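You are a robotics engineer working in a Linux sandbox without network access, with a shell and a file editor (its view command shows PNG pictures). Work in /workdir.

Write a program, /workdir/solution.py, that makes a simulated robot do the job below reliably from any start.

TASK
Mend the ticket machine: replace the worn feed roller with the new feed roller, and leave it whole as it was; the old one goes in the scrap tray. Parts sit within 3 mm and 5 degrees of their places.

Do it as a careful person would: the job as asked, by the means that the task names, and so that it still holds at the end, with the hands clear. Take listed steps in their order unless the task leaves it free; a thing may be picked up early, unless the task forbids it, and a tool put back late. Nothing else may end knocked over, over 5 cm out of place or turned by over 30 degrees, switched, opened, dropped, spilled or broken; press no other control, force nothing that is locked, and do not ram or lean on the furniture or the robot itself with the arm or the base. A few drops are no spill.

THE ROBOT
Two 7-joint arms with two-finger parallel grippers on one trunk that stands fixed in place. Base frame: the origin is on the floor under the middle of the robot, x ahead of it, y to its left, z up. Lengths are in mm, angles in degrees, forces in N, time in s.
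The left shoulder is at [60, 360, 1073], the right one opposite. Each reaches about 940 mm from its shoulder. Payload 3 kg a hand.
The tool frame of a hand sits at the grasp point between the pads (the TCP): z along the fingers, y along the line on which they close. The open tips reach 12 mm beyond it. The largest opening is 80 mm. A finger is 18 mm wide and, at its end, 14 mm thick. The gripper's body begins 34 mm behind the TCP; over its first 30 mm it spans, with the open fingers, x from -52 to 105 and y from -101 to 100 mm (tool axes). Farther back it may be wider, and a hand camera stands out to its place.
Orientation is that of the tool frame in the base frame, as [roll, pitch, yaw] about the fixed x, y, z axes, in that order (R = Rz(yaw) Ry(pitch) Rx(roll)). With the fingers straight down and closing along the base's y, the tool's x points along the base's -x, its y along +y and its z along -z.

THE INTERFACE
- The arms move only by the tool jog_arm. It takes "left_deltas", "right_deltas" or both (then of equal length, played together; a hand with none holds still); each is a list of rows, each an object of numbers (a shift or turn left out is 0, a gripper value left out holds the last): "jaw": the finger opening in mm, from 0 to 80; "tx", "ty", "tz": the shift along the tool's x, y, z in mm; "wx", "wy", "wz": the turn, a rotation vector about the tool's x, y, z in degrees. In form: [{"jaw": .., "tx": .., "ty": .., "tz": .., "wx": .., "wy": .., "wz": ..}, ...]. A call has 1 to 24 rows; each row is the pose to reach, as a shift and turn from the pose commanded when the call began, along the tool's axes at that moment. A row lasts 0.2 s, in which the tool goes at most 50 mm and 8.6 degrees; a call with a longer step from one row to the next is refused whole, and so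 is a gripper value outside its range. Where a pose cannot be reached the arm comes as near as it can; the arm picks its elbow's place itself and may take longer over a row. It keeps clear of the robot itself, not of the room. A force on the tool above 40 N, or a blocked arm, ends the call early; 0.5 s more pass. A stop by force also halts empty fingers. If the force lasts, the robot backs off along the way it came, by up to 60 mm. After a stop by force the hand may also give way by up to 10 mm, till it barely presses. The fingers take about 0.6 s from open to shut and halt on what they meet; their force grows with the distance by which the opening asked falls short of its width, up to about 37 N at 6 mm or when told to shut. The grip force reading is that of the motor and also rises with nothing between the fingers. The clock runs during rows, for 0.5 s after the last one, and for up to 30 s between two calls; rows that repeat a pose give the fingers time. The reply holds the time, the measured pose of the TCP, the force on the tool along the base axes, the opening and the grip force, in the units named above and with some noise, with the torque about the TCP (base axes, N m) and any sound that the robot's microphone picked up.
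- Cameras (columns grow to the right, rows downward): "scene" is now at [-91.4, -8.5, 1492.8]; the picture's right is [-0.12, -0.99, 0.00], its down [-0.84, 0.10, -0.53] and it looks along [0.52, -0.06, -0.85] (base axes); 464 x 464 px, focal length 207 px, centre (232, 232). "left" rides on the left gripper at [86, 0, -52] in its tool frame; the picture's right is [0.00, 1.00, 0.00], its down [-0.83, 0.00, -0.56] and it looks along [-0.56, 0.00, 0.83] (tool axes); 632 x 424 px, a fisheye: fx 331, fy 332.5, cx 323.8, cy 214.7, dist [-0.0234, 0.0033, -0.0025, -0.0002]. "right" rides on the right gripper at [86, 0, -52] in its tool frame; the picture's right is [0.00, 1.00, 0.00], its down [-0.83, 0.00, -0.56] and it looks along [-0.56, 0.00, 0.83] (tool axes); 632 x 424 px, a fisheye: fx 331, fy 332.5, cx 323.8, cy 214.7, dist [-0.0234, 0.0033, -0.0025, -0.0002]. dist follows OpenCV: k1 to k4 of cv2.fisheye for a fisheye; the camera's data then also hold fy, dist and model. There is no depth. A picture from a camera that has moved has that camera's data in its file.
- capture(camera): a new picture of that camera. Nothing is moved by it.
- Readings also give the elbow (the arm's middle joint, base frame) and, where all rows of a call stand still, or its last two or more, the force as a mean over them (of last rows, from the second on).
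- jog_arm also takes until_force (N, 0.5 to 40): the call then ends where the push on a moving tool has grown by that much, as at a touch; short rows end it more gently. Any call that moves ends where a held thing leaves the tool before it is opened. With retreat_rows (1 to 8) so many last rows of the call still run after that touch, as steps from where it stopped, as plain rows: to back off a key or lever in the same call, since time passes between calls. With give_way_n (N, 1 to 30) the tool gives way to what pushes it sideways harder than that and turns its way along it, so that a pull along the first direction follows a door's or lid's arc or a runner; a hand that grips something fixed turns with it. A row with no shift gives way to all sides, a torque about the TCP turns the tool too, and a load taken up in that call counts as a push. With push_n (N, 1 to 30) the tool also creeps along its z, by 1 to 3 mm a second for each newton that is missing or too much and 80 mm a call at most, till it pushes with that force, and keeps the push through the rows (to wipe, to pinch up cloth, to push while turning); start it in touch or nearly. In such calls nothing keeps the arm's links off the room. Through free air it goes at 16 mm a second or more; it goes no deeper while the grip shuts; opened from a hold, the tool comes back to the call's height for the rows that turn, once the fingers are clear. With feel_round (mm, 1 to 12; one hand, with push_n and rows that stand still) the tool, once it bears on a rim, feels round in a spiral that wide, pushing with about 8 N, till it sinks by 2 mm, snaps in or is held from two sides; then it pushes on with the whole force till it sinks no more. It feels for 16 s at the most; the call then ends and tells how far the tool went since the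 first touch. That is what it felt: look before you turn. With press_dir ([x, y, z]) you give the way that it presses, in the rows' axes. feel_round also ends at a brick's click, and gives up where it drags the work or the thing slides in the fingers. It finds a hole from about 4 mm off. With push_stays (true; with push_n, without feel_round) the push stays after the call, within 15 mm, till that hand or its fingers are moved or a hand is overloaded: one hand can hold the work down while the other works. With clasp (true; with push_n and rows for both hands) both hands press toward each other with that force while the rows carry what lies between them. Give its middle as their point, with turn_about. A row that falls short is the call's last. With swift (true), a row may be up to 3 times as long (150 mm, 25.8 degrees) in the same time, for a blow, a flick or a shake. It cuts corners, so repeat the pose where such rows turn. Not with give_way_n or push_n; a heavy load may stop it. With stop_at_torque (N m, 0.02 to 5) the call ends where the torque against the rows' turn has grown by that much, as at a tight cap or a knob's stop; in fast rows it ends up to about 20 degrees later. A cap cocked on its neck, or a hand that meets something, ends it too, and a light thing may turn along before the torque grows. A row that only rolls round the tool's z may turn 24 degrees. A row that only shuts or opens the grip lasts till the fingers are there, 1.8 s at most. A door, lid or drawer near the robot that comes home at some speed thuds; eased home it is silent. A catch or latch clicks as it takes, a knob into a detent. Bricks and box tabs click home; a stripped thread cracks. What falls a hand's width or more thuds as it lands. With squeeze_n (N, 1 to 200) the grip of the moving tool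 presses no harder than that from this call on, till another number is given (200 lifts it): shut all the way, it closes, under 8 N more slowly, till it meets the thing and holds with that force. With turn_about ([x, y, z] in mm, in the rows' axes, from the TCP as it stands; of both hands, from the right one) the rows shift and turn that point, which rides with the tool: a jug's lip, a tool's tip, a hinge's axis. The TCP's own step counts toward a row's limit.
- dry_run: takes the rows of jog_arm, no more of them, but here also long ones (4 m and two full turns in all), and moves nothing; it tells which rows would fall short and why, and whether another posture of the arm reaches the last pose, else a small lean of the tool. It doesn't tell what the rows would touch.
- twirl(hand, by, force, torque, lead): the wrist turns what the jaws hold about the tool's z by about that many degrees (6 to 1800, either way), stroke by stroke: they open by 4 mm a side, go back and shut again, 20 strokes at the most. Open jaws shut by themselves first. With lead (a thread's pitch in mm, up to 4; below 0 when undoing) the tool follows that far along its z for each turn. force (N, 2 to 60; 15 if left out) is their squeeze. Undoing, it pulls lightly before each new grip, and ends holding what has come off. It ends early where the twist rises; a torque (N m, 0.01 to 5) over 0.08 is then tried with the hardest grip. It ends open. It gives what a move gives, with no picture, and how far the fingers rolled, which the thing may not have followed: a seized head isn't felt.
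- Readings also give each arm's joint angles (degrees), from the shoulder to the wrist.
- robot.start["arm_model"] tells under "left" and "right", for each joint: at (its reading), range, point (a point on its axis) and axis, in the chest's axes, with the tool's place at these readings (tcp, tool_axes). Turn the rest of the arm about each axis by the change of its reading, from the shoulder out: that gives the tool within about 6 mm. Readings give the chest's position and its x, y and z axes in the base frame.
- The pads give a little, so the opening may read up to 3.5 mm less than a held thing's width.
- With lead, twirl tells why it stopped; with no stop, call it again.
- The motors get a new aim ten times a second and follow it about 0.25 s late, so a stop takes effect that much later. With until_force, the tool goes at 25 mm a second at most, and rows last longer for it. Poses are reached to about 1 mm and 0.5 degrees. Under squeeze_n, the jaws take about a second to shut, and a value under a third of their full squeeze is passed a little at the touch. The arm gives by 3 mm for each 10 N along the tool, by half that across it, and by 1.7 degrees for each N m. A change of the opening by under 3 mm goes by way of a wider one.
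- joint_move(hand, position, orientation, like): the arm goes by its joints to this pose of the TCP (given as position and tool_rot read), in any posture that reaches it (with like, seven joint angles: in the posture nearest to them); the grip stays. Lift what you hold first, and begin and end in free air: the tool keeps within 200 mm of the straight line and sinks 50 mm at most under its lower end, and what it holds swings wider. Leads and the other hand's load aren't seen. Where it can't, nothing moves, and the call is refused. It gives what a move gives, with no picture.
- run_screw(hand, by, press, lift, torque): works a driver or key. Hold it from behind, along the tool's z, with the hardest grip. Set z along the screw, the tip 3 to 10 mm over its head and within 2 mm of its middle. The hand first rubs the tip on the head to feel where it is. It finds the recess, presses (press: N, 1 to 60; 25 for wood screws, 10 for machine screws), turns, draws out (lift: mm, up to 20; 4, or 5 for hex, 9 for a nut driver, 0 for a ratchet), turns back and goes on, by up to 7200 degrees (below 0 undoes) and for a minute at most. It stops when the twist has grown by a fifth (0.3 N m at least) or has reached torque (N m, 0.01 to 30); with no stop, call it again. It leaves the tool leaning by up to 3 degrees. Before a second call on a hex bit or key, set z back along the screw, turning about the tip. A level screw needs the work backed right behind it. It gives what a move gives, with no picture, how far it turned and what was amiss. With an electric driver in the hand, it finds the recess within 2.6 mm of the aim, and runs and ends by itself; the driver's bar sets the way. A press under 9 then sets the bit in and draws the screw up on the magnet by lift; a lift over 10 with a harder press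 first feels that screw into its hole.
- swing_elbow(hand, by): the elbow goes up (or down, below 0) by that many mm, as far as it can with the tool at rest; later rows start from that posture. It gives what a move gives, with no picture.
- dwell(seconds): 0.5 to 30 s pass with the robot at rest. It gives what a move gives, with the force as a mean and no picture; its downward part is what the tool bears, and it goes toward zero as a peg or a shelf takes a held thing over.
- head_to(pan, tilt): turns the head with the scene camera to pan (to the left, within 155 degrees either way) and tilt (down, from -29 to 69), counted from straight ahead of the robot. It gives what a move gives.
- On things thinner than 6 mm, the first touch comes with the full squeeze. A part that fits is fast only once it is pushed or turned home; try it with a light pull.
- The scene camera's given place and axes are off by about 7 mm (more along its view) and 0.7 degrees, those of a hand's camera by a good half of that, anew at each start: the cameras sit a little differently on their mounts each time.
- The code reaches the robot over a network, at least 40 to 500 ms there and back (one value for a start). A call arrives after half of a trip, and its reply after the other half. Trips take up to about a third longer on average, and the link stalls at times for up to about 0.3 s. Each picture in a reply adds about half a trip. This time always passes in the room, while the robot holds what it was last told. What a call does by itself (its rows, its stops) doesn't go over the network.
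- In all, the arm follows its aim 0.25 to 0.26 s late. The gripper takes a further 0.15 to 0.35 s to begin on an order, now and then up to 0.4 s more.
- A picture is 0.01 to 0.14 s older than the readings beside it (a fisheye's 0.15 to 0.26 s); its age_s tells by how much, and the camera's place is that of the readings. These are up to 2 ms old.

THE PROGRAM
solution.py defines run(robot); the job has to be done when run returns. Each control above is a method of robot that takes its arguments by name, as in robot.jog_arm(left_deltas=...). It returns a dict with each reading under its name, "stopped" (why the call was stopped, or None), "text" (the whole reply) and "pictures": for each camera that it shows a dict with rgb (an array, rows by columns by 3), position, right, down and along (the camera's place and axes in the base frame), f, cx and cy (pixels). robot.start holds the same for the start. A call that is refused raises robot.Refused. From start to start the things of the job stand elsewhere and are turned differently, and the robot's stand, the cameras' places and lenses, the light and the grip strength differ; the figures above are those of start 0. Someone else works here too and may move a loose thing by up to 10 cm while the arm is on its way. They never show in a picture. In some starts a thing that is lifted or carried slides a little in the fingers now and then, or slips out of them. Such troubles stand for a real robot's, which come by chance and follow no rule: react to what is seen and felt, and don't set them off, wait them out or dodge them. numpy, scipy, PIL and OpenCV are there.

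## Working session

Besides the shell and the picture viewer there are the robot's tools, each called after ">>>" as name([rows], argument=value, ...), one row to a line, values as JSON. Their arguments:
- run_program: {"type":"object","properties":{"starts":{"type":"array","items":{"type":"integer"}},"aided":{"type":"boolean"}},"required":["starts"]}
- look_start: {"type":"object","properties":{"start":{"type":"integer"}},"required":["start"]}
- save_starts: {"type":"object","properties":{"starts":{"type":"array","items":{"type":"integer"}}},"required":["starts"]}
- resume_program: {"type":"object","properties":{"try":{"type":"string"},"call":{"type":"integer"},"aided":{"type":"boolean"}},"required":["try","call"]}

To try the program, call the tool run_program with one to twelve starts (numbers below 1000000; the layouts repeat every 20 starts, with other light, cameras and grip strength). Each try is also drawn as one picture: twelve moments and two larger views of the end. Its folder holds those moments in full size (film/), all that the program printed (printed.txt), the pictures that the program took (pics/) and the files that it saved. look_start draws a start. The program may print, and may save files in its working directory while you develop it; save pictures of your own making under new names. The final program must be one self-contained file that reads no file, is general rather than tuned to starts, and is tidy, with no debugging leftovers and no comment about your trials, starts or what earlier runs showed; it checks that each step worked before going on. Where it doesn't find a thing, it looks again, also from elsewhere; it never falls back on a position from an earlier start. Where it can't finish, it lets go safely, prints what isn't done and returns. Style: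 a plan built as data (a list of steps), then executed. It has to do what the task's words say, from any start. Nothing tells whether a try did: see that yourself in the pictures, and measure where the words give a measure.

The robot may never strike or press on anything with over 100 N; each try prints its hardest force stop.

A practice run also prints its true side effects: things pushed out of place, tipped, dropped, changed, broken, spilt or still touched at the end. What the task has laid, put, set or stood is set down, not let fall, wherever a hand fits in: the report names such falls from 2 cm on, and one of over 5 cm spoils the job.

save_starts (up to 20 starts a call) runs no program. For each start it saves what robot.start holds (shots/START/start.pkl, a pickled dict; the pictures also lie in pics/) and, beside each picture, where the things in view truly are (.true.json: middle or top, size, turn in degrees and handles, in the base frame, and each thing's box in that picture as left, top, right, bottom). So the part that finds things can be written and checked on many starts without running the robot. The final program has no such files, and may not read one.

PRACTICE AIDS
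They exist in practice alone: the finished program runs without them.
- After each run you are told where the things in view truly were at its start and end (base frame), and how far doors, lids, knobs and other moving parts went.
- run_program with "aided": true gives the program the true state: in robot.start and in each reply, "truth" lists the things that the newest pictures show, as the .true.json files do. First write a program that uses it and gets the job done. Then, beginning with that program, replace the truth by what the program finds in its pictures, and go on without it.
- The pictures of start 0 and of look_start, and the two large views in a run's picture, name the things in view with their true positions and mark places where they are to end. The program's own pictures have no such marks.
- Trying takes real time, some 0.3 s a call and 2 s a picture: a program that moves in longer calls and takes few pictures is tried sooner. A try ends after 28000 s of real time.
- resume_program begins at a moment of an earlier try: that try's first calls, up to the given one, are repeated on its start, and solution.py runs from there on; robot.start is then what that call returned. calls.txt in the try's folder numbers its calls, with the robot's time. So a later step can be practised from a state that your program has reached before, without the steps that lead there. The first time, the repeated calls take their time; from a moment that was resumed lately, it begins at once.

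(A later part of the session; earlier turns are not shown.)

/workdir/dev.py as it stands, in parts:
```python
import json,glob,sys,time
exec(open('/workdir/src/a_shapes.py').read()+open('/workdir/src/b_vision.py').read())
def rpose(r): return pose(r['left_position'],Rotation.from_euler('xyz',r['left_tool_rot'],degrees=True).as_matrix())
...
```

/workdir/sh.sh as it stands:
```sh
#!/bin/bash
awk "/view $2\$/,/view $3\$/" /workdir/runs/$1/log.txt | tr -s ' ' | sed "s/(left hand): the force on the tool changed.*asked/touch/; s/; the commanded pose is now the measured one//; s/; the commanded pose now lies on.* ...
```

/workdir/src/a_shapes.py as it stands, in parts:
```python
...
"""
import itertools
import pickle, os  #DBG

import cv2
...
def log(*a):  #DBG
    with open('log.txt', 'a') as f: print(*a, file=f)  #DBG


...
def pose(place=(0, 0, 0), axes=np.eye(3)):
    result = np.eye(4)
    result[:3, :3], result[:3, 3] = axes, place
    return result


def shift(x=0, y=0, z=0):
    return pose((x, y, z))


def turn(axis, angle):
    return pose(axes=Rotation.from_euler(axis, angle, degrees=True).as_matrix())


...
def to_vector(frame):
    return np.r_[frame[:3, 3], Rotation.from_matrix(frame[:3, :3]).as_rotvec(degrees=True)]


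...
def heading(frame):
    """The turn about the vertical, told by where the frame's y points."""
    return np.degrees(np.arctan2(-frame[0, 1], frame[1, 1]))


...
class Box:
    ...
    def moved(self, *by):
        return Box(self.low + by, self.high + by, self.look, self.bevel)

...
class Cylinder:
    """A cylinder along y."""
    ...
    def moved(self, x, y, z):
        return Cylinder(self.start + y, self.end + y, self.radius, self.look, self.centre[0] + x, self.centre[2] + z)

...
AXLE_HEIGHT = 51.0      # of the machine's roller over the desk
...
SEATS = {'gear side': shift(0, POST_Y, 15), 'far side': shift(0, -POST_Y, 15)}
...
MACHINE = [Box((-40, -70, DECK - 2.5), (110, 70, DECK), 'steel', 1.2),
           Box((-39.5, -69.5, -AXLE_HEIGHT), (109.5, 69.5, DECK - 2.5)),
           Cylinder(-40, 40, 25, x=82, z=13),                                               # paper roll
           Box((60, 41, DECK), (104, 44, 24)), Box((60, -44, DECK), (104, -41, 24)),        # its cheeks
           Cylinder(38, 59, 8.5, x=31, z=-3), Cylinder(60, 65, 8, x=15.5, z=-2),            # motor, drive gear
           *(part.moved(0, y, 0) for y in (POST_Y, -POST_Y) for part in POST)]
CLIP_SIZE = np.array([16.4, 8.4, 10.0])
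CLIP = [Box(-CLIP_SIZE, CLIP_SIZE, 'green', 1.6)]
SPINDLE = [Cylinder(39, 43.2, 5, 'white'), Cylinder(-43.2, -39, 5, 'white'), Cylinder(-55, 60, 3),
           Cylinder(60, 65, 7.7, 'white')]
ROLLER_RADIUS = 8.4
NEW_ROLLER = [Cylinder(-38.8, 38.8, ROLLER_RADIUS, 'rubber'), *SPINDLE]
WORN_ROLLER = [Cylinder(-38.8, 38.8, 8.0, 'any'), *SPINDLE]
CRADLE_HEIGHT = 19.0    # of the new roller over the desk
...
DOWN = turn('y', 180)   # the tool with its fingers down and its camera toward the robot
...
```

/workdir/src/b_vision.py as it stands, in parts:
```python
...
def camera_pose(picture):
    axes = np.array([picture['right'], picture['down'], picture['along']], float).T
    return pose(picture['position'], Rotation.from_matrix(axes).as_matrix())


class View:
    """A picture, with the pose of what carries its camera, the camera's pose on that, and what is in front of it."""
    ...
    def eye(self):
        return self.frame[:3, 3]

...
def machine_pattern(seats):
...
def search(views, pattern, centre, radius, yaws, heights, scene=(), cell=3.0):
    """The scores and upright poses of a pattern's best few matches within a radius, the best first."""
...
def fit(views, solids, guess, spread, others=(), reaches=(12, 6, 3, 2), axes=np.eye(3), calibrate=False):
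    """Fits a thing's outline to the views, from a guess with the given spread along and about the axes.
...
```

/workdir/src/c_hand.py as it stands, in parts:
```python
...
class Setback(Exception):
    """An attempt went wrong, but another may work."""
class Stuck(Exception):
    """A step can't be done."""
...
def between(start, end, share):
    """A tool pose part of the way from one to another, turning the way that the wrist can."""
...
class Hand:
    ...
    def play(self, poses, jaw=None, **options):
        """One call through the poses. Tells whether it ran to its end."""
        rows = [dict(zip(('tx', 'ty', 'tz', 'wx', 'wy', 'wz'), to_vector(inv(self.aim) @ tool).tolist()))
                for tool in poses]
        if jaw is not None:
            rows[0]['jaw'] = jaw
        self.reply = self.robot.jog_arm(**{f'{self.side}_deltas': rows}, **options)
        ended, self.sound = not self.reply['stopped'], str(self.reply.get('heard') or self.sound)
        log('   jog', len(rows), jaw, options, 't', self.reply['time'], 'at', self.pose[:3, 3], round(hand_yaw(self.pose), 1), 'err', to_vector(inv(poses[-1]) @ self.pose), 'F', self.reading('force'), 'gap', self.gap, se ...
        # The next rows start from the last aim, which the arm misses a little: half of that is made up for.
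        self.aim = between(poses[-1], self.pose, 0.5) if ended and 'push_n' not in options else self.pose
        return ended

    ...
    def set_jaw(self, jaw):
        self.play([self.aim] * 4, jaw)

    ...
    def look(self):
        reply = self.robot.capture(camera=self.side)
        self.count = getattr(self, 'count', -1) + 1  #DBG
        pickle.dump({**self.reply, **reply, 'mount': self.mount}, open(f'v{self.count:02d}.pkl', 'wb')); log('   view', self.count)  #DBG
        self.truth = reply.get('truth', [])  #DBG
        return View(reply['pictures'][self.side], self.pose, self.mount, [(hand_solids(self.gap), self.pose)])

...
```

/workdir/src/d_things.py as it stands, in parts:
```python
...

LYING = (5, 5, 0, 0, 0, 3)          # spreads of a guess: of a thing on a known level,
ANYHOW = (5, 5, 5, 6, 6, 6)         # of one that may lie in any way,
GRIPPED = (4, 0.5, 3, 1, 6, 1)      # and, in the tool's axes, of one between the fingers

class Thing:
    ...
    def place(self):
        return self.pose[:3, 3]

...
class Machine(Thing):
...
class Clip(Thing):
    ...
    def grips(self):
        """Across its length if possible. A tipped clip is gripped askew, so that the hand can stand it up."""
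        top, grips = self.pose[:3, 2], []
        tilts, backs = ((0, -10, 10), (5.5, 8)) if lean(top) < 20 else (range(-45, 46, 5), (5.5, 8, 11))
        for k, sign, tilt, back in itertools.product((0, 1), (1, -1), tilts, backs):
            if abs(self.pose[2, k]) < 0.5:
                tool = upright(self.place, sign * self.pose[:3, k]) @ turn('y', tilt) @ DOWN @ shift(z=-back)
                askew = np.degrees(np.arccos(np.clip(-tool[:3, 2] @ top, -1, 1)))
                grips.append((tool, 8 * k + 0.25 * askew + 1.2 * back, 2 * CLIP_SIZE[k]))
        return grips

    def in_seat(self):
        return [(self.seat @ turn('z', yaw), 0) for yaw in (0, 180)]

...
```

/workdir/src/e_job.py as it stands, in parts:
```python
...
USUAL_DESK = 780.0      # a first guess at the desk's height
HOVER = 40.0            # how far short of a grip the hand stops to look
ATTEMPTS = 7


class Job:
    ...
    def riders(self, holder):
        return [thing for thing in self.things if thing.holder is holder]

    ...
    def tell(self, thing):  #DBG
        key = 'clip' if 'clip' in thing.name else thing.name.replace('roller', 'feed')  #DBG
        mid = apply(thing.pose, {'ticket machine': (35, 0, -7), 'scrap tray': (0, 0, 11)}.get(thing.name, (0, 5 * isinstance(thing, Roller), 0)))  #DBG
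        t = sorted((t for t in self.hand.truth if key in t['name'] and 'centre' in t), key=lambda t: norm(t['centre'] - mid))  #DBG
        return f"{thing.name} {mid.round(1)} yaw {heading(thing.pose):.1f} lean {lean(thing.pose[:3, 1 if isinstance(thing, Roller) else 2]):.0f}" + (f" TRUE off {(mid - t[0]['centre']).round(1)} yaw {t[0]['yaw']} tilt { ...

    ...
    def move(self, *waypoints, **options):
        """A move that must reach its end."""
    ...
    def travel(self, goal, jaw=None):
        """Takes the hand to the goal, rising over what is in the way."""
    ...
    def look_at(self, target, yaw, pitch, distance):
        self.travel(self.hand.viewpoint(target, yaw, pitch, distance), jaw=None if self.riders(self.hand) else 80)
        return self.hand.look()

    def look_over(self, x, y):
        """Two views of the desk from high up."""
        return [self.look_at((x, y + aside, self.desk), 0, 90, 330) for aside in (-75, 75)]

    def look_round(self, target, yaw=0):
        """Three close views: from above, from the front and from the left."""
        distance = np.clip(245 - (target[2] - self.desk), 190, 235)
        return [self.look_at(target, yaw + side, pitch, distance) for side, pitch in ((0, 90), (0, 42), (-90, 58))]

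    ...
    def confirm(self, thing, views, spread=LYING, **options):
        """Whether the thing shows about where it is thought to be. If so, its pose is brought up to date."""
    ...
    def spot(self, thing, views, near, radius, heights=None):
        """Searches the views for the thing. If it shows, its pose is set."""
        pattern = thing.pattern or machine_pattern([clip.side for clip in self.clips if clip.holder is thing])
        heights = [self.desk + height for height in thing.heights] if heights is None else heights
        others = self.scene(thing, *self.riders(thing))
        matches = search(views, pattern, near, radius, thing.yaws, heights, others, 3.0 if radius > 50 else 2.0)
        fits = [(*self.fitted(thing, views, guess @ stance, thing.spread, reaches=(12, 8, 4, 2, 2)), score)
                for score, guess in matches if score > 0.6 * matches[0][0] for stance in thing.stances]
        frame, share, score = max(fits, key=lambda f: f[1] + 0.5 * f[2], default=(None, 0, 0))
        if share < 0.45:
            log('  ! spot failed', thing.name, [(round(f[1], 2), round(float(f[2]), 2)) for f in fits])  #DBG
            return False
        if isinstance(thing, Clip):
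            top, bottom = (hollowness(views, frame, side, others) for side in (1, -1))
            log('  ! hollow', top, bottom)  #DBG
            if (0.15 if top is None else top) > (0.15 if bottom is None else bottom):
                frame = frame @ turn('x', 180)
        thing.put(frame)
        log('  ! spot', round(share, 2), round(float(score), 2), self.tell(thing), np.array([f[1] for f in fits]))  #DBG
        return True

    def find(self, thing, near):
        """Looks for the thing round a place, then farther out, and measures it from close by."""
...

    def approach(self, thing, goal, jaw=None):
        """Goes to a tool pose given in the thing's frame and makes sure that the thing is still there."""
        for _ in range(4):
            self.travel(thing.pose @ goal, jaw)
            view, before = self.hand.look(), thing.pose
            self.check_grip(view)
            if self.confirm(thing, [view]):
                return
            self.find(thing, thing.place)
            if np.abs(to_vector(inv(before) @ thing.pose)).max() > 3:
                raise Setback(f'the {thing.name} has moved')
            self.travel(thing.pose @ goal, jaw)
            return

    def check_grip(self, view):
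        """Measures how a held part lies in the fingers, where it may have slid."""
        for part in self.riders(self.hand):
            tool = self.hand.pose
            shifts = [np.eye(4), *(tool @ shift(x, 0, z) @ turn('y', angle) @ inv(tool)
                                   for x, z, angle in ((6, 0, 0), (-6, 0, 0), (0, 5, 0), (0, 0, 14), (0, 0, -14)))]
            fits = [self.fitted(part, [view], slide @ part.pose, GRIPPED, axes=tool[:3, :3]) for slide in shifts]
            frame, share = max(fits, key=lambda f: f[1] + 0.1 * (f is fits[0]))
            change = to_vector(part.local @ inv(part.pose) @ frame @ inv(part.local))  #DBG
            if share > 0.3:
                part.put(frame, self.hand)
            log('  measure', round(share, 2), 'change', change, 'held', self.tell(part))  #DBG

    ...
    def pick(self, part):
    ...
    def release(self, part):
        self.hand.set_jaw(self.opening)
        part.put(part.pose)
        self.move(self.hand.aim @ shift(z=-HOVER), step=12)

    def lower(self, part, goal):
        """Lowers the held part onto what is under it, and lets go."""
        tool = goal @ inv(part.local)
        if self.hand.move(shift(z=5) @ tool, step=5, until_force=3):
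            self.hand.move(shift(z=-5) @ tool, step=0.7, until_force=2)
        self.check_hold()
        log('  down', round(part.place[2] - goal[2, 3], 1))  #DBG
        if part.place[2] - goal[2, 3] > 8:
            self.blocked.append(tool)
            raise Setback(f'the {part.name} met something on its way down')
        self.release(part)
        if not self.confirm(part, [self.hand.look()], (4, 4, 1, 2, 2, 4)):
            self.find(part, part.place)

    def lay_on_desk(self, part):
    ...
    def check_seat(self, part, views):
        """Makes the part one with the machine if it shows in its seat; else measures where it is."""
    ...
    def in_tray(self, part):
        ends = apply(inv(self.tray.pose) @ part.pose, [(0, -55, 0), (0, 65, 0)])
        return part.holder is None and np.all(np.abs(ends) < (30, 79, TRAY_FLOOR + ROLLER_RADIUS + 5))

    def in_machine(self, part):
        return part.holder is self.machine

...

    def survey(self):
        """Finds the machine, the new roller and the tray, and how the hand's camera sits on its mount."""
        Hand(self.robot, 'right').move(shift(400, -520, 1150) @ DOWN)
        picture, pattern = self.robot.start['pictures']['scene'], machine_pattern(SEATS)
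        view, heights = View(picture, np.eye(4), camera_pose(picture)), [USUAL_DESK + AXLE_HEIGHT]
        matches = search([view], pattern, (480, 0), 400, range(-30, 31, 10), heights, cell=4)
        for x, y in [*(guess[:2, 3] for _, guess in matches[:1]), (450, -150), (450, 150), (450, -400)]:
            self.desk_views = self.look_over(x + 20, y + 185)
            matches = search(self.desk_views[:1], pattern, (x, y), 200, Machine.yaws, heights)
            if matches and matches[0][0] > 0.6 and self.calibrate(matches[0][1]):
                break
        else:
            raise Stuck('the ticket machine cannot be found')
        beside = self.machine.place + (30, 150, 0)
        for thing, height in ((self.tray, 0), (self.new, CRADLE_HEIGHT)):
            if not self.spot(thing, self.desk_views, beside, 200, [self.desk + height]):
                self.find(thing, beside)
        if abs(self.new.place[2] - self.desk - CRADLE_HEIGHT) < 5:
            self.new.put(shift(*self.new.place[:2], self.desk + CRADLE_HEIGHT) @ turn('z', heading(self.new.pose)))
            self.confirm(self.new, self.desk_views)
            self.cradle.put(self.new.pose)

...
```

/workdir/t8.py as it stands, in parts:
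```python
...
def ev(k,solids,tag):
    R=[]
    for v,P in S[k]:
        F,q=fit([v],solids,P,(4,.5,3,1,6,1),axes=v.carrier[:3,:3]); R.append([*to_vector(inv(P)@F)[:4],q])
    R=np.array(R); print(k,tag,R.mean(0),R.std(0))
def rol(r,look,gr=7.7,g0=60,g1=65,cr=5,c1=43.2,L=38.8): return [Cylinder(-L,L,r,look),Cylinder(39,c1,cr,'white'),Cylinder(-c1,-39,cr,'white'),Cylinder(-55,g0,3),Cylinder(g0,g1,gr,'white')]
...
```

View /workdir/runs/013_start12/film.png

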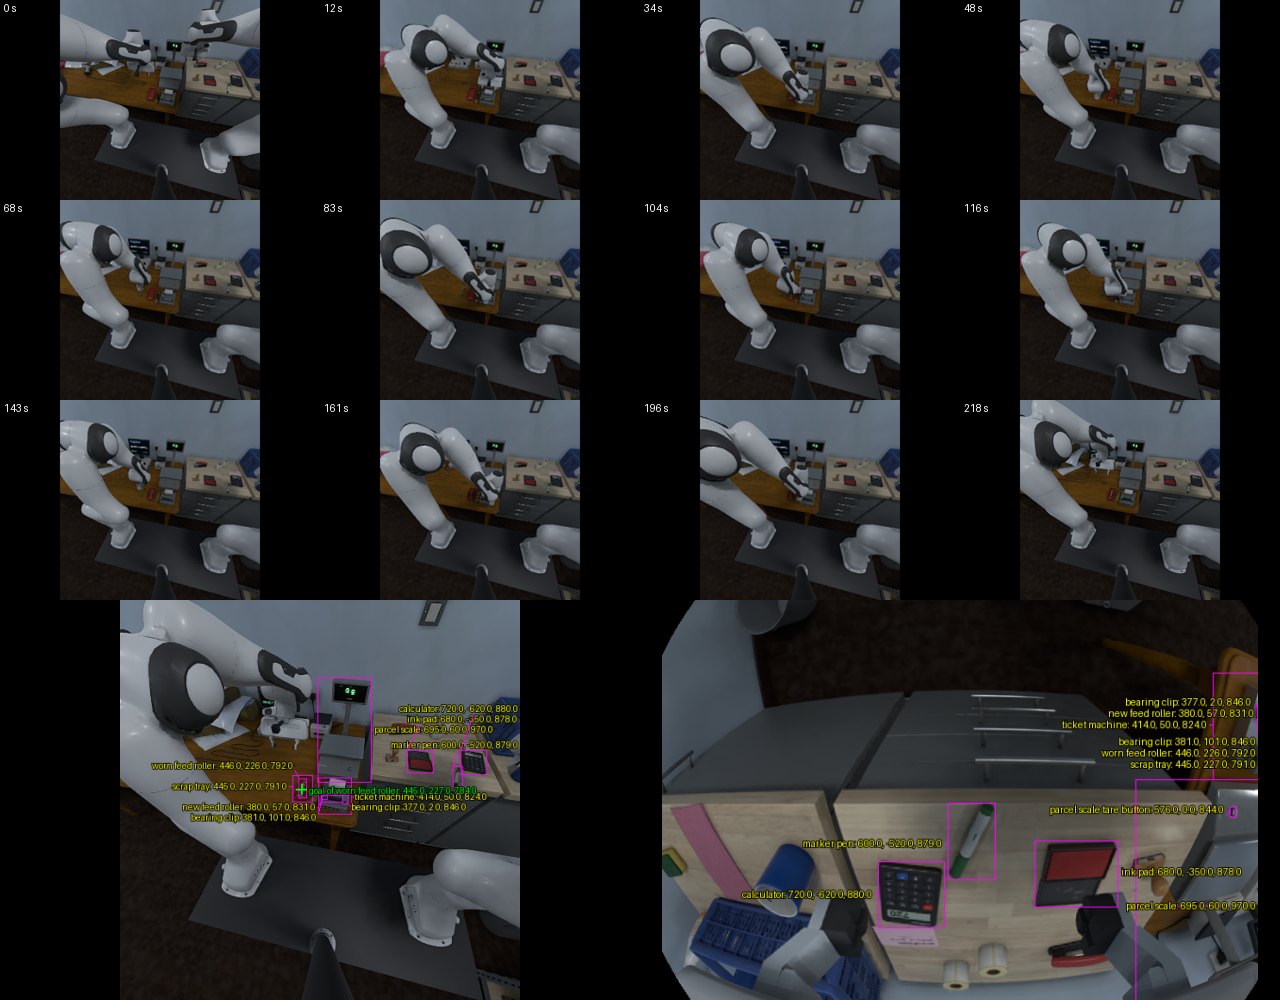

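```bash
cd /workdir && ./sh.sh 013_start12 0 40 190 | head -220
```

```text
 view 0
 jog 8 80 {} t 8.1 at [ 448.6 308.7 1017.6] 0.1  F [-0.4, 0.9, 0.3] gap 80.0 
 view 1
 jog 11 80 {} t 11.7 at [415.7 49.8 933.1] 0.1  F [-0.2, -0.2, -0.1] gap 80.0 
 view 2
 jog 10 80 {} t 14.8 at [325.3 49.6 931. ] -0.3  F [-0.7, -0.7, 0.7] gap 80.0 
 view 3
 jog 17 80 {} t 19.4 at [374.7 68. 938.9] -90.1  F [0.1, 0.4, -0.3] gap 80.0 
 view 4
 measure 0.87 change [ 5.57 1.68 0.21 0. 0. -1.96] ticket machine [414.6 49.5 824.2] yaw -2.0 lean 0 TRUE off [-0.4 0.5 0.2] yaw -92.0 tilt 0
 ! spot 0.88 0.97 scrap tray [444.5 227.2 791.2] yaw -89.4 lean 0 TRUE off [-0.5 0.2 0.2] yaw -90.0 tilt 0 
 ! spot 0.83 0.66 new roller [411.9 153.7 798.5] yaw 90.1 lean 89 TRUE off [-0.1 -0.3 -0.5] yaw -90.0 tilt 90 
 measure 0.82 change [0.08 0. 0. 0. 0. 0.08] new roller [411.9 153.8 799.2] yaw 90.2 lean 90 TRUE off [-0.1 -0.2 0.2] yaw -90.0 tilt 90
take the gear side clip off
 roomiest 7.1 3.1 (0, -92, 49)
 jog 5 49 {} t 27.5 at [381.6 100.9 892.1] -92.1  F [0.6, -0.2, -0.1] gap 48.9 
 view 5
 measure 0.9 change [-0.08 -0.16 0. 0. 0. -0.02] ticket machine [414.5 49.3 824.2] yaw -2.0 lean 0 TRUE off [-0.5 0.3 0.2] yaw -92.0 tilt 0
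 jog 3 None {'until_force': 8} t 30.0 at [380.8 100.5 871.6] -92.1  F [0.1, 1.1, 0.2] gap 48.9 
 jog 6 None {'until_force': 8} t 31.9 at [380.9 100.2 851.3] -92.1  F [-0.8, -0.1, 0.5] gap 48.9 
 jog 4 0 {} t 33.8 at [381. 99.1 851.4] -91.6  F [-0.3, -0.1, -0.5] gap 32.5 pop
 jog 8 None {} t 36.1 at [381.2 99.8 875.8] -91.6  F [-0.6, 0.7, 0.6] gap 32.5 
 view 6
 measure 1.0 change [-0.66 -0.26 -0.08 0.19 0.9 -0.27] held gear side clip [381.1 100.1 870.7] yaw -1.7 lean 1 TRUE off [ 0.1 -0.9 -0.3] yaw -92.0 tilt 0
 free place [415.49 330.52 780.21] 72.0 209.52559
 roomiest 0.6 2.9 (1, -90, 49)
 jog 15 None {} t 40.9 at [416. 330.7 821.1] -90.0  F [-0.6, 0.0, -0.3] gap 32.5 
 view 7
 measure 1.0 change [-0. -0.02 -0.04 -0.07 0.96 0.1 ] held gear side clip [415.9 331. 816. ] yaw -0.2 lean 1 TRUE off [-0.1 0. 0. ] yaw -90.0 tilt 1
 jog 6 None {'until_force': 3} t 43.4 at [416.2 330.6 800.5] -90.0  F [0.8, 0.8, 0.3] gap 32.5 
 jog 16 None {'until_force': 2} t 45.9 at [416.3 329.6 795.3] -90.0  F [0.0, 0.3, 0.2] gap 32.5 stopped in row 9 touch 
 down 0.0
 jog 4 49 {} t 47.6 at [416.3 329.6 795.3] -90.0  F [0.2, -0.2, 0.0] gap 48.8 
 jog 5 None {} t 49.3 at [415.8 332. 834.9] -90.0  F [-0.2, 0.4, -0.1] gap 48.8 
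 view 8
 measure 1.0 change [ 0.17 0.05 -0.54 -1.05 -0.1 0.04] gear side clip [416.4 329.9 789.7] yaw -0.2 lean 1 TRUE off [ 0.4 -0.1 -0.3] yaw -90.0 tilt 0
take the far side clip off
 roomiest 6.6 11.7 (0, -92, 49)
 jog 13 49 {} t 53.2 at [378.5 0.6 891. ] -91.7  F [0.1, 0.0, -0.3] gap 48.8 
 view 9
 measure 0.85 change [ 0.07 -0.27 0. 0. 0. -0.2 ] ticket machine [414.5 48.9 824.2] yaw -2.2 lean 0 TRUE off [ 0.5 -0.1 0.2] yaw -92.0 tilt 0
 jog 2 None {'until_force': 8} t 55.7 at [378.3 1. 872.1] -92.2  F [0.1, -0.4, 1.0] gap 48.8 
 jog 7 None {'until_force': 8} t 57.8 at [378.1 0.5 851.7] -92.2  F [0.5, 0.1, 1.0] gap 48.8 
 jog 4 0 {} t 59.6 at [378.1 0.6 851.8] -92.2  F [0.0, -1.0, -0.4] gap 32.5 pop
 jog 9 None {} t 62.1 at [377.6 0.9 876.4] -92.2  F [0.3, 0.5, -0.2] gap 32.5 
 view 10
 measure 0.93 change [-0.08 0.39 0.07 0.26 0.49 -0.11] held far side clip [377.5 1. 870.7] yaw -2.1 lean 1 TRUE off [-0.5 0. -0.3] yaw -92.0 tilt 0
 free place [503.55 330.25 780.21] 72.0 151.15039
 roomiest 0.4 3.3 (1, -90, 49)
 jog 20 None {} t 68.2 at [503.3 330.8 820.1] -90.2  F [-0.1, 0.2, -0.1] gap 32.5 
 jog 1 None {} t 69.2 at [503.5 330.4 820.4] -90.2  F [-0.2, 0.1, -0.2] gap 32.5 
 view 11
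 measure 1.0 change [-0.31 -0.02 0.1 -0.11 0.1 0.01] held far side clip [503.5 330.2 814.6] yaw -0.1 lean 0 TRUE off [ 0.5 -0.8 -0.4] yaw -90.0 tilt 0
 jog 5 None {'until_force': 3} t 71.7 at [503.7 330.4 800.7] -90.2  F [-0.1, -1.1, 0.4] gap 32.5 
 jog 16 None {'until_force': 2} t 74.7 at [503. 330. 795.7] -89.9  F [-0.3, 0.8, 0.2] gap 32.5 stopped in row 11 touch 
 down -0.3
 jog 4 49 {} t 76.6 at [503.1 330. 795.7] -89.9  F [0.3, -0.6, 0.1] gap 48.6 
 jog 5 None {} t 78.3 at [503.2 330.3 836.1] -89.9  F [0.3, 0.7, -0.2] gap 48.6 
 view 12
 measure 1.0 change [ 0.17 0.23 -0.09 -0.45 0.06 0.23] far side clip [503.2 330. 789.9] yaw 0.5 lean 1 TRUE off [ 0.2 -0. -0.1] yaw -90.0 tilt 0
lay the worn roller in the scrap tray
 roomiest 0.9 2.6 (3, -92, 25)
 jog 12 25 {} t 82.9 at [376.4 49. 876.2] -92.2  F [-0.4, 0.2, 0.8] gap 24.5 
 view 13
 measure 0.69 change [-0.18 0.31 0. 0. 0. 0.29] ticket machine [414.4 49.4 824.2] yaw -1.9 lean 0 TRUE off [-0.6 0.4 0.2] yaw -92.0 tilt 0
 jog 3 None {'until_force': 8} t 85.5 at [377.5 50.8 855.7] -92.1  F [-0.3, 0.3, 0.1] gap 24.5 
 jog 6 None {'until_force': 8} t 87.4 at [379.9 50.6 836.5] -91.7  F [0.5, -0.6, -0.3] gap 24.5 
 jog 4 0 {} t 89.2 at [379.8 50.7 836.5] -91.6  F [-2.0, -1.1, -0.6] gap 16.0 
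 jog 8 None {} t 91.5 at [379.7 50.7 860.1] -91.7  F [0.3, 0.9, 0.1] gap 16.0 
 view 14
 measure 0.64 change [-0.17 0.79 -0.43 0. -0.59 -0.15] held worn roller [380.2 55.3 855.2] yaw -1.9 lean 91 TRUE off [ 0.2 -0.7 0.2] yaw 177.0 tilt 90
 roomiest 2.9 1.0 (1, 1, 25)
 jog 17 None {} t 98.3 at [449.2 228.1 826.8] 0.4  F [-0.2, -0.9, -0.5] gap 16.0 
 view 15
 measure 0.67 change [ 1.99 -0.09 -1.35 -0.01 1.54 0.04] held worn roller [442.4 228.1 823.4] yaw 90.2 lean 89 TRUE off [-1.6 0.1 1.4] yaw -93.0 tilt 91
 measure 0.64 change [ 0.76 -0.66 0. 0. 0. -0. ] scrap tray [443.9 226.5 791.2] yaw -89.4 lean 0 TRUE off [-1.1 -0.5 0.2] yaw -90.0 tilt 0
 jog 7 None {'until_force': 3} t 101.8 at [451.5 226.9 800.6] 0.7  F [-0.1, 0.3, -0.1] gap 16.0 
 jog 15 None {'until_force': 2} t 103.7 at [451.1 226.5 798.2] 0.7  F [0.2, 0.3, -0.6] gap 16.0 stopped in row 6 touch 
 down 2.1
 jog 4 25 {} t 105.5 at [451.1 226.5 798.2] 0.7  F [0.0, -0.3, -0.2] gap 24.8 
 jog 5 None {} t 107.2 at [450.2 226.9 838.6] 0.7  F [-0.6, -0.4, -0.4] gap 24.8 
 view 16
 measure 0.77 change [ 0.37 -1.79 -1.51 -0.04 0.01 0.24] worn roller [446.2 226.7 793.1] yaw 90.8 lean 90 TRUE off [0.2 0.7 1.1] yaw -89.0 tilt 90
fit the new roller
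 roomiest 1.4 3.6 (12, 0, 25)
 jog 6 25 {} t 110.3 at [408.5 162.7 843.2] 0.4  F [0.9, -0.2, -0.6] gap 24.8 
 view 17
 measure 0.79 change [-0.31 -0.1 0. 0. 0. -0.06] new roller [412. 153.5 799.2] yaw 90.1 lean 90 TRUE off [ 0. -0.5 0.2] yaw -90.0 tilt 90
 jog 3 None {'until_force': 8} t 112.5 at [409.4 159.2 823.1] -0.0  F [0.1, 0.0, -0.2] gap 24.8 
 jog 6 None {'until_force': 8} t 114.4 at [409.2 154.2 804. ] -0.0  F [0.5, -0.5, -0.4] gap 24.8 
 jog 4 0 {} t 116.3 at [409.1 154.2 803.8] -0.0  F [-0.3, 0.4, -0.7] gap 15.9 
 jog 8 None {} t 118.6 at [409.1 154.4 828.1] -0.0  F [0.8, -0.1, 0.0] gap 15.9 
 view 18
 measure 0.71 change [-0.68 -0.26 0.46 -0.01 -0.16 -0.07] held new roller [412.7 153.4 823.1] yaw 90.2 lean 90 TRUE off [0.7 0.4 0.1] yaw -90.0 tilt 90
 roomiest 0.8 2.7 (3, -92, 25)
 jog 17 None {} t 125.7 at [379.4 59.1 866.9] -91.8  F [0.1, -0.3, 0.8] gap 15.9 
 view 19
 measure 0.79 change [ 0.19 -0.04 -0.14 0. 0.02 0.04] held new roller [379.5 55.7 861.9] yaw -1.6 lean 90 TRUE off [-0.5 -0.3 -0.1] yaw 169.0 tilt 90
 measure 0.82 change [0.17 0.17 0. 0. 0. 0.06] ticket machine [414.5 49.6 824.2] yaw -1.8 lean 0 TRUE off [-0.5 0.6 0.2] yaw -92.0 tilt 0
 jog 4 None {'until_force': 6} t 128.8 at [379.8 59.1 855.3] -91.8  F [-0.7, 0.5, -0.6] gap 15.9 
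 jog 13 None {'until_force': 3} t 132.0 at [379.8 59.2 835.8] -92.2  F [-0.9, 0.9, 1.0] gap 15.9 stopped in row 13 touch 
 after touch [ 0.15 0.07 -0.36]
 jog 6 None {'push_n': 8, } t 133.9 at [379.9 58.9 835.5] -92.1  F [-1.6, 0.3, 4.2] gap 15.9 
 after feel [ 0.29 -0.23 -0.66]
 jog 4 25 {} t 136.2 at [379.9 58.9 835.6] -92.2  F [0.1, 0.1, -0.3] gap 24.6 
 jog 5 None {} t 137.9 at [377.9 58.7 873.5] -92.1  F [-0.2, 0.0, -0.3] gap 24.6 
 view 20
 measure 0.72 change [0.26 0.02 0. 0. 0. 0.12] ticket machine [414.8 49.7 824.2] yaw -1.7 lean 0 TRUE off [-0.2 0.7 0.2] yaw -92.0 tilt 0
 seat 0.79 [ 0.07 -0.13 0.61 -1.74 -0. -0.32] new roller [380. 55.7 831.2] yaw -1.7 lean 90 TRUE off [-0. -0.3 0.2] yaw 178.0 tilt 90
put the far side clip back
 roomiest 7.3 3.1 (0, -90, 49)
 jog 12 49 {} t 142.5 at [504.2 330.3 834.5] -89.7  F [0.2, -0.1, -0.3] gap 48.7 
 view 21
 measure 1.0 change [-0.14 0.28 0. 0. 0. -0.3 ] far side clip [503.1 330.3 789.9] yaw 0.2 lean 1 TRUE off [ 0.1 0.3 -0.1] yaw -90.0 tilt 0
 jog 2 None {'until_force': 8} t 144.5 at [503.9 330.4 815.3] -89.7  F [-0.5, 0.1, -0.5] gap 48.7 
 jog 6 None {'until_force': 8} t 146.4 at [502.8 330.2 795.3] -89.7  F [-0.7, -0.1, 0.2] gap 48.7 
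 jog 4 0 {} t 148.3 at [502.7 330.2 795.3] -89.7  F [0.0, -0.8, 0.0] gap 32.8 
 jog 9 None {} t 150.8 at [502.7 330.4 818.6] -89.7  F [0.1, 0.3, 0.0] gap 32.8 
 view 22
 measure 1.0 change [-0.85 -0.01 -0.27 0.03 0.11 -0.23] held far side clip [503.1 329.6 813.4] yaw 0.4 lean 1 TRUE off [ 0.1 -0.4 -0.6] yaw -89.0 tilt 0
 roomiest 0.1 11.4 (1, -92, 49)
 jog 20 None {} t 156.7 at [377.8 2.8 881.4] -92.0  F [1.3, 0.2, 0.6] gap 32.8 
 jog 1 None {} t 157.6 at [377.9 2.4 882.4] -91.9  F [0.3, -0.5, 0.4] gap 32.8 
 view 23
 measure 0.94 change [ 0.02 0.01 0.09 0.09 0.02 -0.05] held far side clip [378.3 1.7 877.1] yaw -1.8 lean 0 TRUE off [ 0.3 -0.3 -0.9] yaw -92.0 tilt 1
 measure 0.88 change [-0.2 0.33 0. 0. 0. -0.36] ticket machine [414.6 49.8 824.2] yaw -2.1 lean 0 TRUE off [-0.4 0.8 0.2] yaw -92.0 tilt 0
 jog 6 None {'until_force': 6} t 160.5 at [376.6 2.7 861.5] -92.0  F [0.0, -0.4, 0.0] gap 32.8 
 jog 8 None {'until_force': 3} t 162.2 at [376.6 3. 857.1] -92.0  F [0.0, -0.3, 0.1] gap 32.8 stopped in row 5 touch 
 after touch [-0.92 0.64 5.62]
 jog 6 None {'push_n': 8, , 'feel_round': 3} t 165.1 at [377.4 1.6 851.2] -92.8  F [0.2, 0.2, 0.2] gap 32.8 stopped in row 6 (left hand): it sank and bears again, or is held from two sides s
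 after feel [-0.07 -0.73 -0.28]
 jog 4 49 {} t 166.8 at [377.5 1.7 851.2] -92.8  F [-0.9, -0.1, 0.1] gap 48.6 
 jog 5 None {} t 168.5 at [376.9 0.9 891.6] -92.8  F [-0.3, 0.5, -0.7] gap 48.6 
 view 24
 measure 0.88 change [-0.3 -0.23 0. 0. 0. -0.25] ticket machine [414.3 49.4 824.2] yaw -2.3 lean 0 TRUE off [ 0.3 -0.6 0.2] yaw -92.0 tilt 0
 seat 1.0 [-0.09 -0.25 -0.18 -1.06 -0.03 0.38] far side clip [377.3 1.4 846.2] yaw -2.3 lean 0 TRUE off [ 0.3 -0.6 0.2] yaw -92.0 tilt 0
put the gear side clip back
 roomiest 7.4 3.0 (0, -90, 49)
 jog 13 49 {} t 172.7 at [414.8 330.2 834. ] -90.2  F [-0.2, -1.2, 0.9] gap 48.6 
 view 25
 measure 1.0 change [ 0.1 0.12 0. -0. -0.01 0.32] gear side clip [416.5 330. 789.7] yaw 0.2 lean 1 TRUE off [ 0.5 -0. -0.3] yaw -90.0 tilt 0
 jog 2 None {'until_force': 8} t 174.7 at [416.5 330.5 815. ] -89.7  F [0.6, 0.3, -0.4] gap 48.6 
 jog 6 None {'until_force': 8} t 176.6 at [416.1 329.3 795.4] -89.7  F [0.1, -0.1, 0.0] gap 48.6 
 jog 4 0 {} t 178.5 at [416.1 329.3 795.4] -89.7  F [-0.9, 0.0, -0.7] gap 32.5 
 jog 7 None {} t 180.6 at [416.7 330.3 819.3] -89.7  F [1.4, -0.5, 0.9] gap 32.5 
 view 26
 measure 1.0 change [-0.46 -0.43 -0.47 -0.02 2.48 -0.03] held gear side clip [416.6 330.8 814.1] yaw 0.2 lean 1 TRUE off [-0.4 -0.2 0.1] yaw -90.0 tilt 0
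 roomiest 0.8 2.6 (1, -92, 49)
 jog 16 None {} t 185.4 at [381.2 99.3 881. ] -92.4  F [0.0, 0.2, -0.5] gap 32.5 
 view 27
 measure 0.93 change [-0.14 0.03 0.08 0.19 0.23 -0.07] held gear side clip [381.1 99.5 875.7] yaw -2.5 lean 0 TRUE off [ 0.1 -0.5 -0.3] yaw -93.0 tilt 2
 measure 0.83 change [-0.07 0.06 0. 0. 0. 0.16] ticket machine [414.2 49.6 824.2] yaw -2.2 lean 0 TRUE off [ 0.2 -0.4 0.2] yaw -92.0 tilt 0
 jog 5 None {'until_force': 6} t 188.3 at [381.6 100.4 861.4] -92.0  F [0.5, -1.1, -0.5] gap 32.5 
 jog 8 None {'until_force': 3} t 190.4 at [381.1 100.3 852.7] -92.0  F [0.2, -0.5, 0.7] gap 32.5 stopped in row 7 touch 
 after touch [-0.06 0.14 1.21]
 jog 6 None {'push_n': 8, } t 192.3 at [381. 100.3 851.6] -91.9  F [-1.3, 1.8, 6.7] gap 32.5 snap
 after feel [-0.14 0.15 0.11]
 jog 4 49 {} t 194.6 at [380.9 100.2 851.6] -92.0  F [0.3, 0.9, 0.0] gap 48.7 
 jog 5 None {} t 196.3 at [380.7 101.3 889.2] -92.0  F [0.8, 0.0, -0.5] gap 48.7 
 view 28
 measure 0.86 change [-0.42 0.32 0. 0. 0. 0.01] ticket machine [413.8 49.9 824.2] yaw -2.2 lean 0 TRUE off [-0.2 -0.1 0.2] yaw -92.0 tilt 0
 seat 1.0 [-0.08 -0.58 -0.57 -0.56 -0.11 0.08] gear side clip [380.7 100.7 846.2] yaw -2.2 lean 0 TRUE off [-0.3 -0.3 0.2] yaw -92.0 tilt 0
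inspect the work
 jog 17 80 {} t 202.1 at [417.8 49.3 936. ] -2.3  F [-0.1, -0.2, 0.4] gap 79.5 
 view 29
 jog 10 80 {} t 205.3 at [327.1 52.8 930.3] -2.1  F [-0.3, -0.1, 0.1] gap 79.5 
 view 30
 jog 17 80 {} t 210.1 at [379.7 74.5 940.1] -92.3  F [0.6, 0.3, 1.0] gap 79.5 
 view 31
 jog 17 80 {} t 214.8 at [ 480.7 149.6 1021. ] -0.0  F [0.0, -0.7, -0.5] gap 79.5 
 view 32
 jog 8 80 {} t 217.5 at [ 481.4 300.2 1021.6] 0.0  F [-0.1, 1.0, 0.9] gap 79.5 
 view 33
```

```bash
cd /workdir && cp -r src src_013 && cat > t9.py <<'EOF'
from t8 import *
for kw in [dict(gr=7.5),dict(gr=7.4),dict(gr=7.3),dict(gr=7.5,g1=64.7),dict(gr=7.5,g1=64.7,L=38.5),dict(gr=7.4,g1=64.7,L=38.5),dict(gr=7.5,L=38.5)]:
    ev('new',rol(8.4,'rubber',**kw),kw); ev('worn',rol(8.4,'any',**kw),kw)
for b in (1.6,1.75,1.9): ev('clip',[Box(-CLIP_SIZE,CLIP_SIZE,'green',b)],b)
EOF
python t9.py
```

```text
new {'gr': 7.5} [-0.01 -0.68  0.07 -0.23  0.8 ] [0.33 0.44 0.39 0.28 0.05]
worn {'gr': 7.5} [ 0.01 -0.35  0.16 -0.15  0.87] [0.35 0.25 0.37 0.22 0.03]
new {'gr': 7.4} [-0.01 -0.51  0.09 -0.04  0.8 ] [0.32 0.43 0.35 0.24 0.05]
worn {'gr': 7.4} [ 0.01 -0.28  0.2  -0.05  0.88] [0.36 0.25 0.38 0.22 0.03]
new {'gr': 7.3} [-0.01 -0.42  0.11  0.06  0.79] [0.32 0.43 0.36 0.24 0.04]
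worn {'gr': 7.3} [ 0.01 -0.22  0.17  0.1   0.87] [0.35 0.26 0.52 0.57 0.04]
new {'gr': 7.5, 'g1': 64.7} [-0.01 -0.44  0.18 -0.11  0.8 ] [0.32 0.47 0.36 0.31 0.05]
worn {'gr': 7.5, 'g1': 64.7} [ 0.01 -0.11  0.3   0.    0.9 ] [0.35 0.28 0.39 0.19 0.02]
new {'gr': 7.5, 'g1': 64.7, 'L': 38.5} [-0.01 -0.32  0.22 -0.05  0.81] [0.32 0.41 0.35 0.24 0.04]
worn {'gr': 7.5, 'g1': 64.7, 'L': 38.5} [ 0.   -0.08  0.3   0.04  0.9 ] [0.36 0.28 0.41 0.43 0.03]
new {'gr': 7.4, 'g1': 64.7, 'L': 38.5} [-0.   -0.16  0.27  0.1   0.81] [0.32 0.39 0.37 0.24 0.04]
worn {'gr': 7.4, 'g1': 64.7, 'L': 38.5} [-0.    0.02  0.3   0.23  0.9 ] [0.36 0.3  0.54 0.67 0.04]
new {'gr': 7.5, 'L': 38.5} [-0.01 -0.54  0.09 -0.14  0.8 ] [0.32 0.4  0.34 0.22 0.04]
worn {'gr': 7.5, 'L': 38.5} [ 0.01 -0.3   0.23 -0.17  0.87] [0.36 0.25 0.36 0.23 0.03]
clip 1.6 [-0.06 -0.36  0.06  0.5   0.9 ] [0.22 0.43 0.4  0.87 0.18]
clip 1.75 [-0.07 -0.03  0.27  0.26  0.91] [0.28 0.38 0.36 0.55 0.18]
clip 1.9 [-0.07  0.29  0.47  0.1   0.91] [0.32 0.36 0.38 0.68 0.18]
```

```bash
cd /workdir && python - <<'EOF'
import re
def sub(f,a,b):
    s=open(f).read(); assert s.count(a)==1,(f,a,s.count(a)); open(f,'w').write(s.replace(a,b))
A,B,C,D,E=('src/'+n for n in ('a_shapes.py','b_vision.py','c_hand.py','d_things.py','e_job.py'))
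sub(A,"'green', 1.6)]","'green', 1.7)]")
sub(A,"Cylinder(60, 65, 7.7, 'white')]","Cylinder(60, 64.7, 7.4, 'white')]")
sub(A,"Cylinder(-38.8, 38.8, ROLLER_RADIUS, 'rubber')","Cylinder(-38.5, 38.5, ROLLER_RADIUS, 'rubber')")
sub(A,"Cylinder(-38.8, 38.8, 8.0, 'any')","Cylinder(-38.5, 38.5, ROLLER_RADIUS, 'any')")
sub(C,"""        self.reply = self.robot.jog_arm(**{f'{self.side}_deltas': rows}, **options)
""","""        try:
            self.reply = self.robot.jog_arm(**{f'{self.side}_deltas': rows}, **options)
        except self.robot.Refused as refusal:
            raise Setback(f'a move was refused ({refusal})') from refusal
""")
sub(D,"grips.append((tool, 8 * k + 0.25 * askew + 1.2 * back, 2 * CLIP_SIZE[k]))","grips.append((tool, 8 * k + (sign < 0) + 0.25 * askew + 1.2 * back, 2 * CLIP_SIZE[k]))")
sub(D,"[(self.seat @ turn('z', yaw), 0) for yaw in (0, 180)]","[(self.seat, 0), (self.seat @ turn('z', 180), 1)]")
sub(E,"""                frame = frame @ turn('x', 180)
        thing.put(frame)
""","""                frame = frame @ turn('x', 180)
            if frame[:3, 0] @ thing.pose[:3, 0] < 0:
                frame = frame @ turn('z', 180)
        thing.put(frame)
""")
s=open(E).read()
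a=s.index("    def approach("); b=s.index("    def check_grip(")
s=s[:a]+'''    def locate(self, thing, views, spread=LYING):
        """Brings the thing's pose up to date from the views, or else looks for it."""
        if not self.confirm(thing, views, spread):
            self.find(thing, thing.place)

    def approach(self, thing, goal, jaw=None):
        """Goes to a tool pose given in the thing's frame and makes sure that the thing is still there."""
        self.travel(thing.pose @ goal, jaw)
        view, before = self.hand.look(), thing.pose
        self.check_grip(view)
        if not self.confirm(thing, [view]):
            self.find(thing, thing.place)
            if np.abs(to_vector(inv(before) @ thing.pose)).max() > 3:
                raise Setback(f'the {thing.name} has moved')
            self.travel(thing.pose @ goal, jaw)

'''+s[b:]
s=s.replace("""        if not self.confirm(part, [self.hand.look()], (4, 4, 1, 2, 2, 4)):
            self.find(part, part.place)
""","""        self.locate(part, [self.hand.look()], SET_DOWN)
""")
a=s.index("    def survey("); 
s=s[:a]+'''    def find_machine(self):
        """Finds the machine, and with it the desk's height and how the hand's camera sits on its mount."""
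        if self.machine.local is not None:
            return
        Hand(self.robot, 'right').move(shift(400, -520, 1150) @ DOWN)
        picture, pattern = self.robot.start['pictures']['scene'], self.machine.pattern(SEATS)
        view, heights = View(picture, np.eye(4), camera_pose(picture)), [USUAL_DESK + AXLE_HEIGHT]
        matches = search([view], pattern, (480, 0), 400, range(-30, 31, 10), heights, cell=4)
        for x, y in [*(guess[:2, 3] for _, guess in matches[:1]), (450, -150), (450, 150), (450, -400)]:
            self.desk_views = self.look_over(x + 20, y + 185)
            matches = search(self.desk_views[:1], pattern, (x, y), 200, Machine.yaws, heights)
            if matches and matches[0][0] > 0.6 and self.calibrate(matches[0][1]):
                return
        raise Stuck('the ticket machine cannot be found')

    def calibrate(self, guess):
        views = [self.desk_views[0], *self.look_round(guess[:3, 3], heading(guess))]
        solids = [*MACHINE, *WORN_ROLLER, *(solid.moved(*seat[:3, 3]) for seat in SEATS.values() for solid in CLIP)]
        frame, share = fit(views, solids, guess, (8, 8, 8, 0, 0, 5), reaches=(14, 8, 4, 2, 2), calibrate=True)
        if share > 0.45:
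            self.machine.put(frame)
            for part in (*self.clips, self.worn):
                part.put(frame @ part.seat, self.machine)
            self.hand.mount = self.desk_views[1].mount = views[0].mount
            self.desk = frame[2, 3] - AXLE_HEIGHT
            log('  measure', round(share, 2), 'change', to_vector(inv(guess) @ frame), self.tell(self.machine))  #DBG
        return share > 0.45

    def find_beside_machine(self, name, height):
        thing, beside = self.thing(name), self.machine.place + (30, 150, 0)
        if thing.local is None and not self.spot(thing, self.desk_views, beside, 200, [self.desk + height]):
            self.find(thing, beside)
        if thing is self.new and self.cradle.local is None and abs(thing.place[2] - self.desk - height) < 5:
            thing.put(shift(*thing.place[:2], self.desk + height) @ turn('z', heading(thing.pose)))
            self.confirm(thing, self.desk_views)
            self.cradle.put(thing.pose)

    def take_off(self, name):
        if not self.in_machine(self.new):
            self.bring(name, 'desk')

    def bring(self, name, where):
        """Brings a part to the desk, the tray or the machine, and tries again till it is seen to be there."""
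        part = self.thing(name)
        put, is_there = {'desk': (self.lay_on_desk, self.on_desk), 'tray': (self.lay_in_tray, self.in_tray),
                         'machine': (self.fit_in, self.in_machine)}[where]
        self.blocked, upset = [], False
        for _ in range(ATTEMPTS):
            try:
                if upset:
                    self.recover(part)
                    upset = False
                if is_there(part):
                    return
                if part.holder is not self.hand:
                    self.pick(part)
                put(part)
            except Setback as setback:
                log('  ! setback', setback)  #DBG
                print(f'{setback}: trying again')
                upset = True
        if upset or not is_there(part):
            raise Stuck(f'the {name} did not get to the {where}')

    def recover(self, part):
        """Gets the hand clear, and looks where the part is unless it is still held."""
        if part.holder is self.hand:
            self.move(shift(z=20) @ self.hand.aim, step=5)
        else:
            self.hand.move(self.hand.aim @ shift(z=-HOVER), step=12)
            self.find(part.holder or part, part.place)

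    def inspect(self):
        """Looks at the finished work from several sides, and leaves the hand high over the desk."""
        views = self.look_round(self.machine.place, heading(self.machine.pose))
        self.locate(self.machine, views)
        for part in (*self.clips, self.new):
            self.check_seat(part, views)
        views = [self.look_at(self.tray.place, 0, 90, 235), *self.look_over(*self.tray.place[:2])]
        self.locate(self.tray, views)
        self.locate(self.worn, views, SET_DOWN)
        for part in (*self.clips, self.new, self.worn):
            if not (self.in_tray(part) if part is self.worn else self.in_machine(part)):
                raise Setback(f'the {part.name} is not in its place')

    def let_go(self):
        """Sets a held part down, on a free place or else where the hand is, and lifts the hand clear."""
        for part in self.riders(self.hand):
            with suppress(Setback, Stuck):
                self.lay_on_desk(part)
        with suppress(Setback):
            for part in self.riders(self.hand):
                self.hand.move(shift(z=self.desk - part.place[2]) @ self.hand.aim, step=1.5, until_force=3)
                self.release(part)
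        with suppress(Setback):
            self.hand.move(shift(z=max(self.desk + 220 - self.hand.aim[2, 3], 0)) @ self.hand.aim, step=20)


# A step that finds its work done already passes, so the plan can be gone through again.
PLAN = [
    ('find the ticket machine', Job.find_machine),
    ('find the scrap tray', Job.find_beside_machine, 'scrap tray', 0),
    ('find the new roller', Job.find_beside_machine, 'new roller', CRADLE_HEIGHT),
    ('take the gear side clip off', Job.take_off, 'gear side clip'),
    ('take the far side clip off', Job.take_off, 'far side clip'),
    ('lay the worn roller in the scrap tray', Job.bring, 'worn roller', 'tray'),
    ('fit the new roller', Job.bring, 'new roller', 'machine'),
    ('put the far side clip back', Job.bring, 'far side clip', 'machine'),
    ('put the gear side clip back', Job.bring, 'gear side clip', 'machine'),
    ('see that every part is in its place', Job.inspect),
]


def run(robot):
    job, left_to_do = Job(robot), []
    for _ in range(ROUNDS):
        left_to_do = list(PLAN)
        try:
            for title, action, *arguments in PLAN:
                log(title)  #DBG
                action(job, *arguments)
                left_to_do.pop(0)
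            print('Done: the new roller is clipped in, and the worn one is in the scrap tray.')
            return
        except Setback as setback:
            log('  ! ROUND', setback)  #DBG
            print(f'Setback: {setback}.')
        except (Stuck, robot.Refused) as trouble:
            log('  ! STUCK', trouble)  #DBG
            print(f'Stopped: {trouble}.')
            break
    job.let_go()
    print(f'Not done: {"; ".join(title for title, *_ in left_to_do)}.')
'''
s=s.replace("ATTEMPTS = 7\n","ATTEMPTS = 7            # at one step\nROUNDS = 3              # through the whole plan\n")
s=s.replace("self.machine.pattern(SEATS)","machine_pattern(SEATS)")
open(E,'w').write(s)
sub(A,"import itertools\n","import itertools\nfrom contextlib import suppress\n")
sub(D,"""LYING = (5, 5, 0, 0, 0, 3)          # spreads of a guess: of a thing on a known level,
""","""LYING = (5, 5, 0, 0, 0, 3)          # spreads of a guess: of a thing on a known level,
SET_DOWN = (4, 4, 1, 2, 2, 4)       # of one that the hand has let go,
""")
EOF
cat > src/f_fault.py <<'EOF'


# ------------- test rig (practice only): self-made faults
import random
_rng = random.Random(os.urandom(8))
_travel, _approach, _init = Job.travel, Job.approach, Job.__init__
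def _newinit(self, robot):
    _init(self, robot)
    self.faults = [_rng.choice(g) for g in FAULTS]
    self.carries = {}
    log('  ! faults', self.faults); print('faults', self.faults)
def _drop(self, part):
    self.hand.set_jaw(min(self.hand.gap + 14, 80)); self.hand.move(shift(z=25) @ self.hand.aim); self.hand.set_jaw(0)
    log('  ! injected drop', part.name, part.place)
    part.put(shift(z=-25) @ part.pose); raise Setback('injected drop')
def _newtravel(self, goal, jaw=None):
    for part in self.riders(self.hand):
        n = self.carries[part.name] = self.carries.get(part.name, 0) + 1
        for f in self.faults:
            if f[0] in ('drop', 'tip') and f[1] == part.name and f[2] == n:
                self.faults.remove(f)
                if f[0] == 'drop':
                    mid = between(self.hand.aim, goal, _rng.uniform(*f[3]))
                    mid[2, 3] = max(self.hand.aim[2, 3], goal[2, 3])
                    _travel(self, mid)
                else:
                    low = min(self.hand.aim, goal, key=lambda t: t[2, 3]).copy(); low[2, 3] = self.desk + f[4]
                    _travel(self, low @ turn('y', f[3]))
                _drop(self, part)
    _travel(self, goal, jaw)
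def _newapproach(self, thing, goal, jaw=None):
    n = self.carries['@' + thing.name] = self.carries.get('@' + thing.name, 0) + 1
    for f in self.faults:
        if f[0] == 'belief' and f[1] == thing.name and f[2] == n:
            a, r = _rng.uniform(*f[3]), _rng.uniform(30, 100)
            d = shift(r * np.cos(np.radians(a)), r * np.sin(np.radians(a)))
            thing.put(d @ thing.pose @ turn('z', _rng.uniform(-20, 20)))
            log('  ! injected belief', thing.name, d[:2, 3])
    _approach(self, thing, goal, jaw)
Job.__init__, Job.travel, Job.approach = _newinit, _newtravel, _newapproach
EOF
cat > build.sh <<'EOF'
#!/bin/bash
cd /workdir
if [ "$1" = final ]; then cat src/[a-e]_*.py | grep -v '#DBG$' > solution.py
elif [ "$1" = fault ]; then cat src/[a-f]_*.py > solution.py; echo "FAULTS = $2" >> solution.py
else cat src/[a-e]_*.py > solution.py; fi
python -c "import ast;ast.parse(open('solution.py').read())" && wc -l solution.py
EOF
./build.sh final
```

```text
1073 solution.py
```

```bash
cd /workdir && ./build.sh
```

```text
1107 solution.py
```

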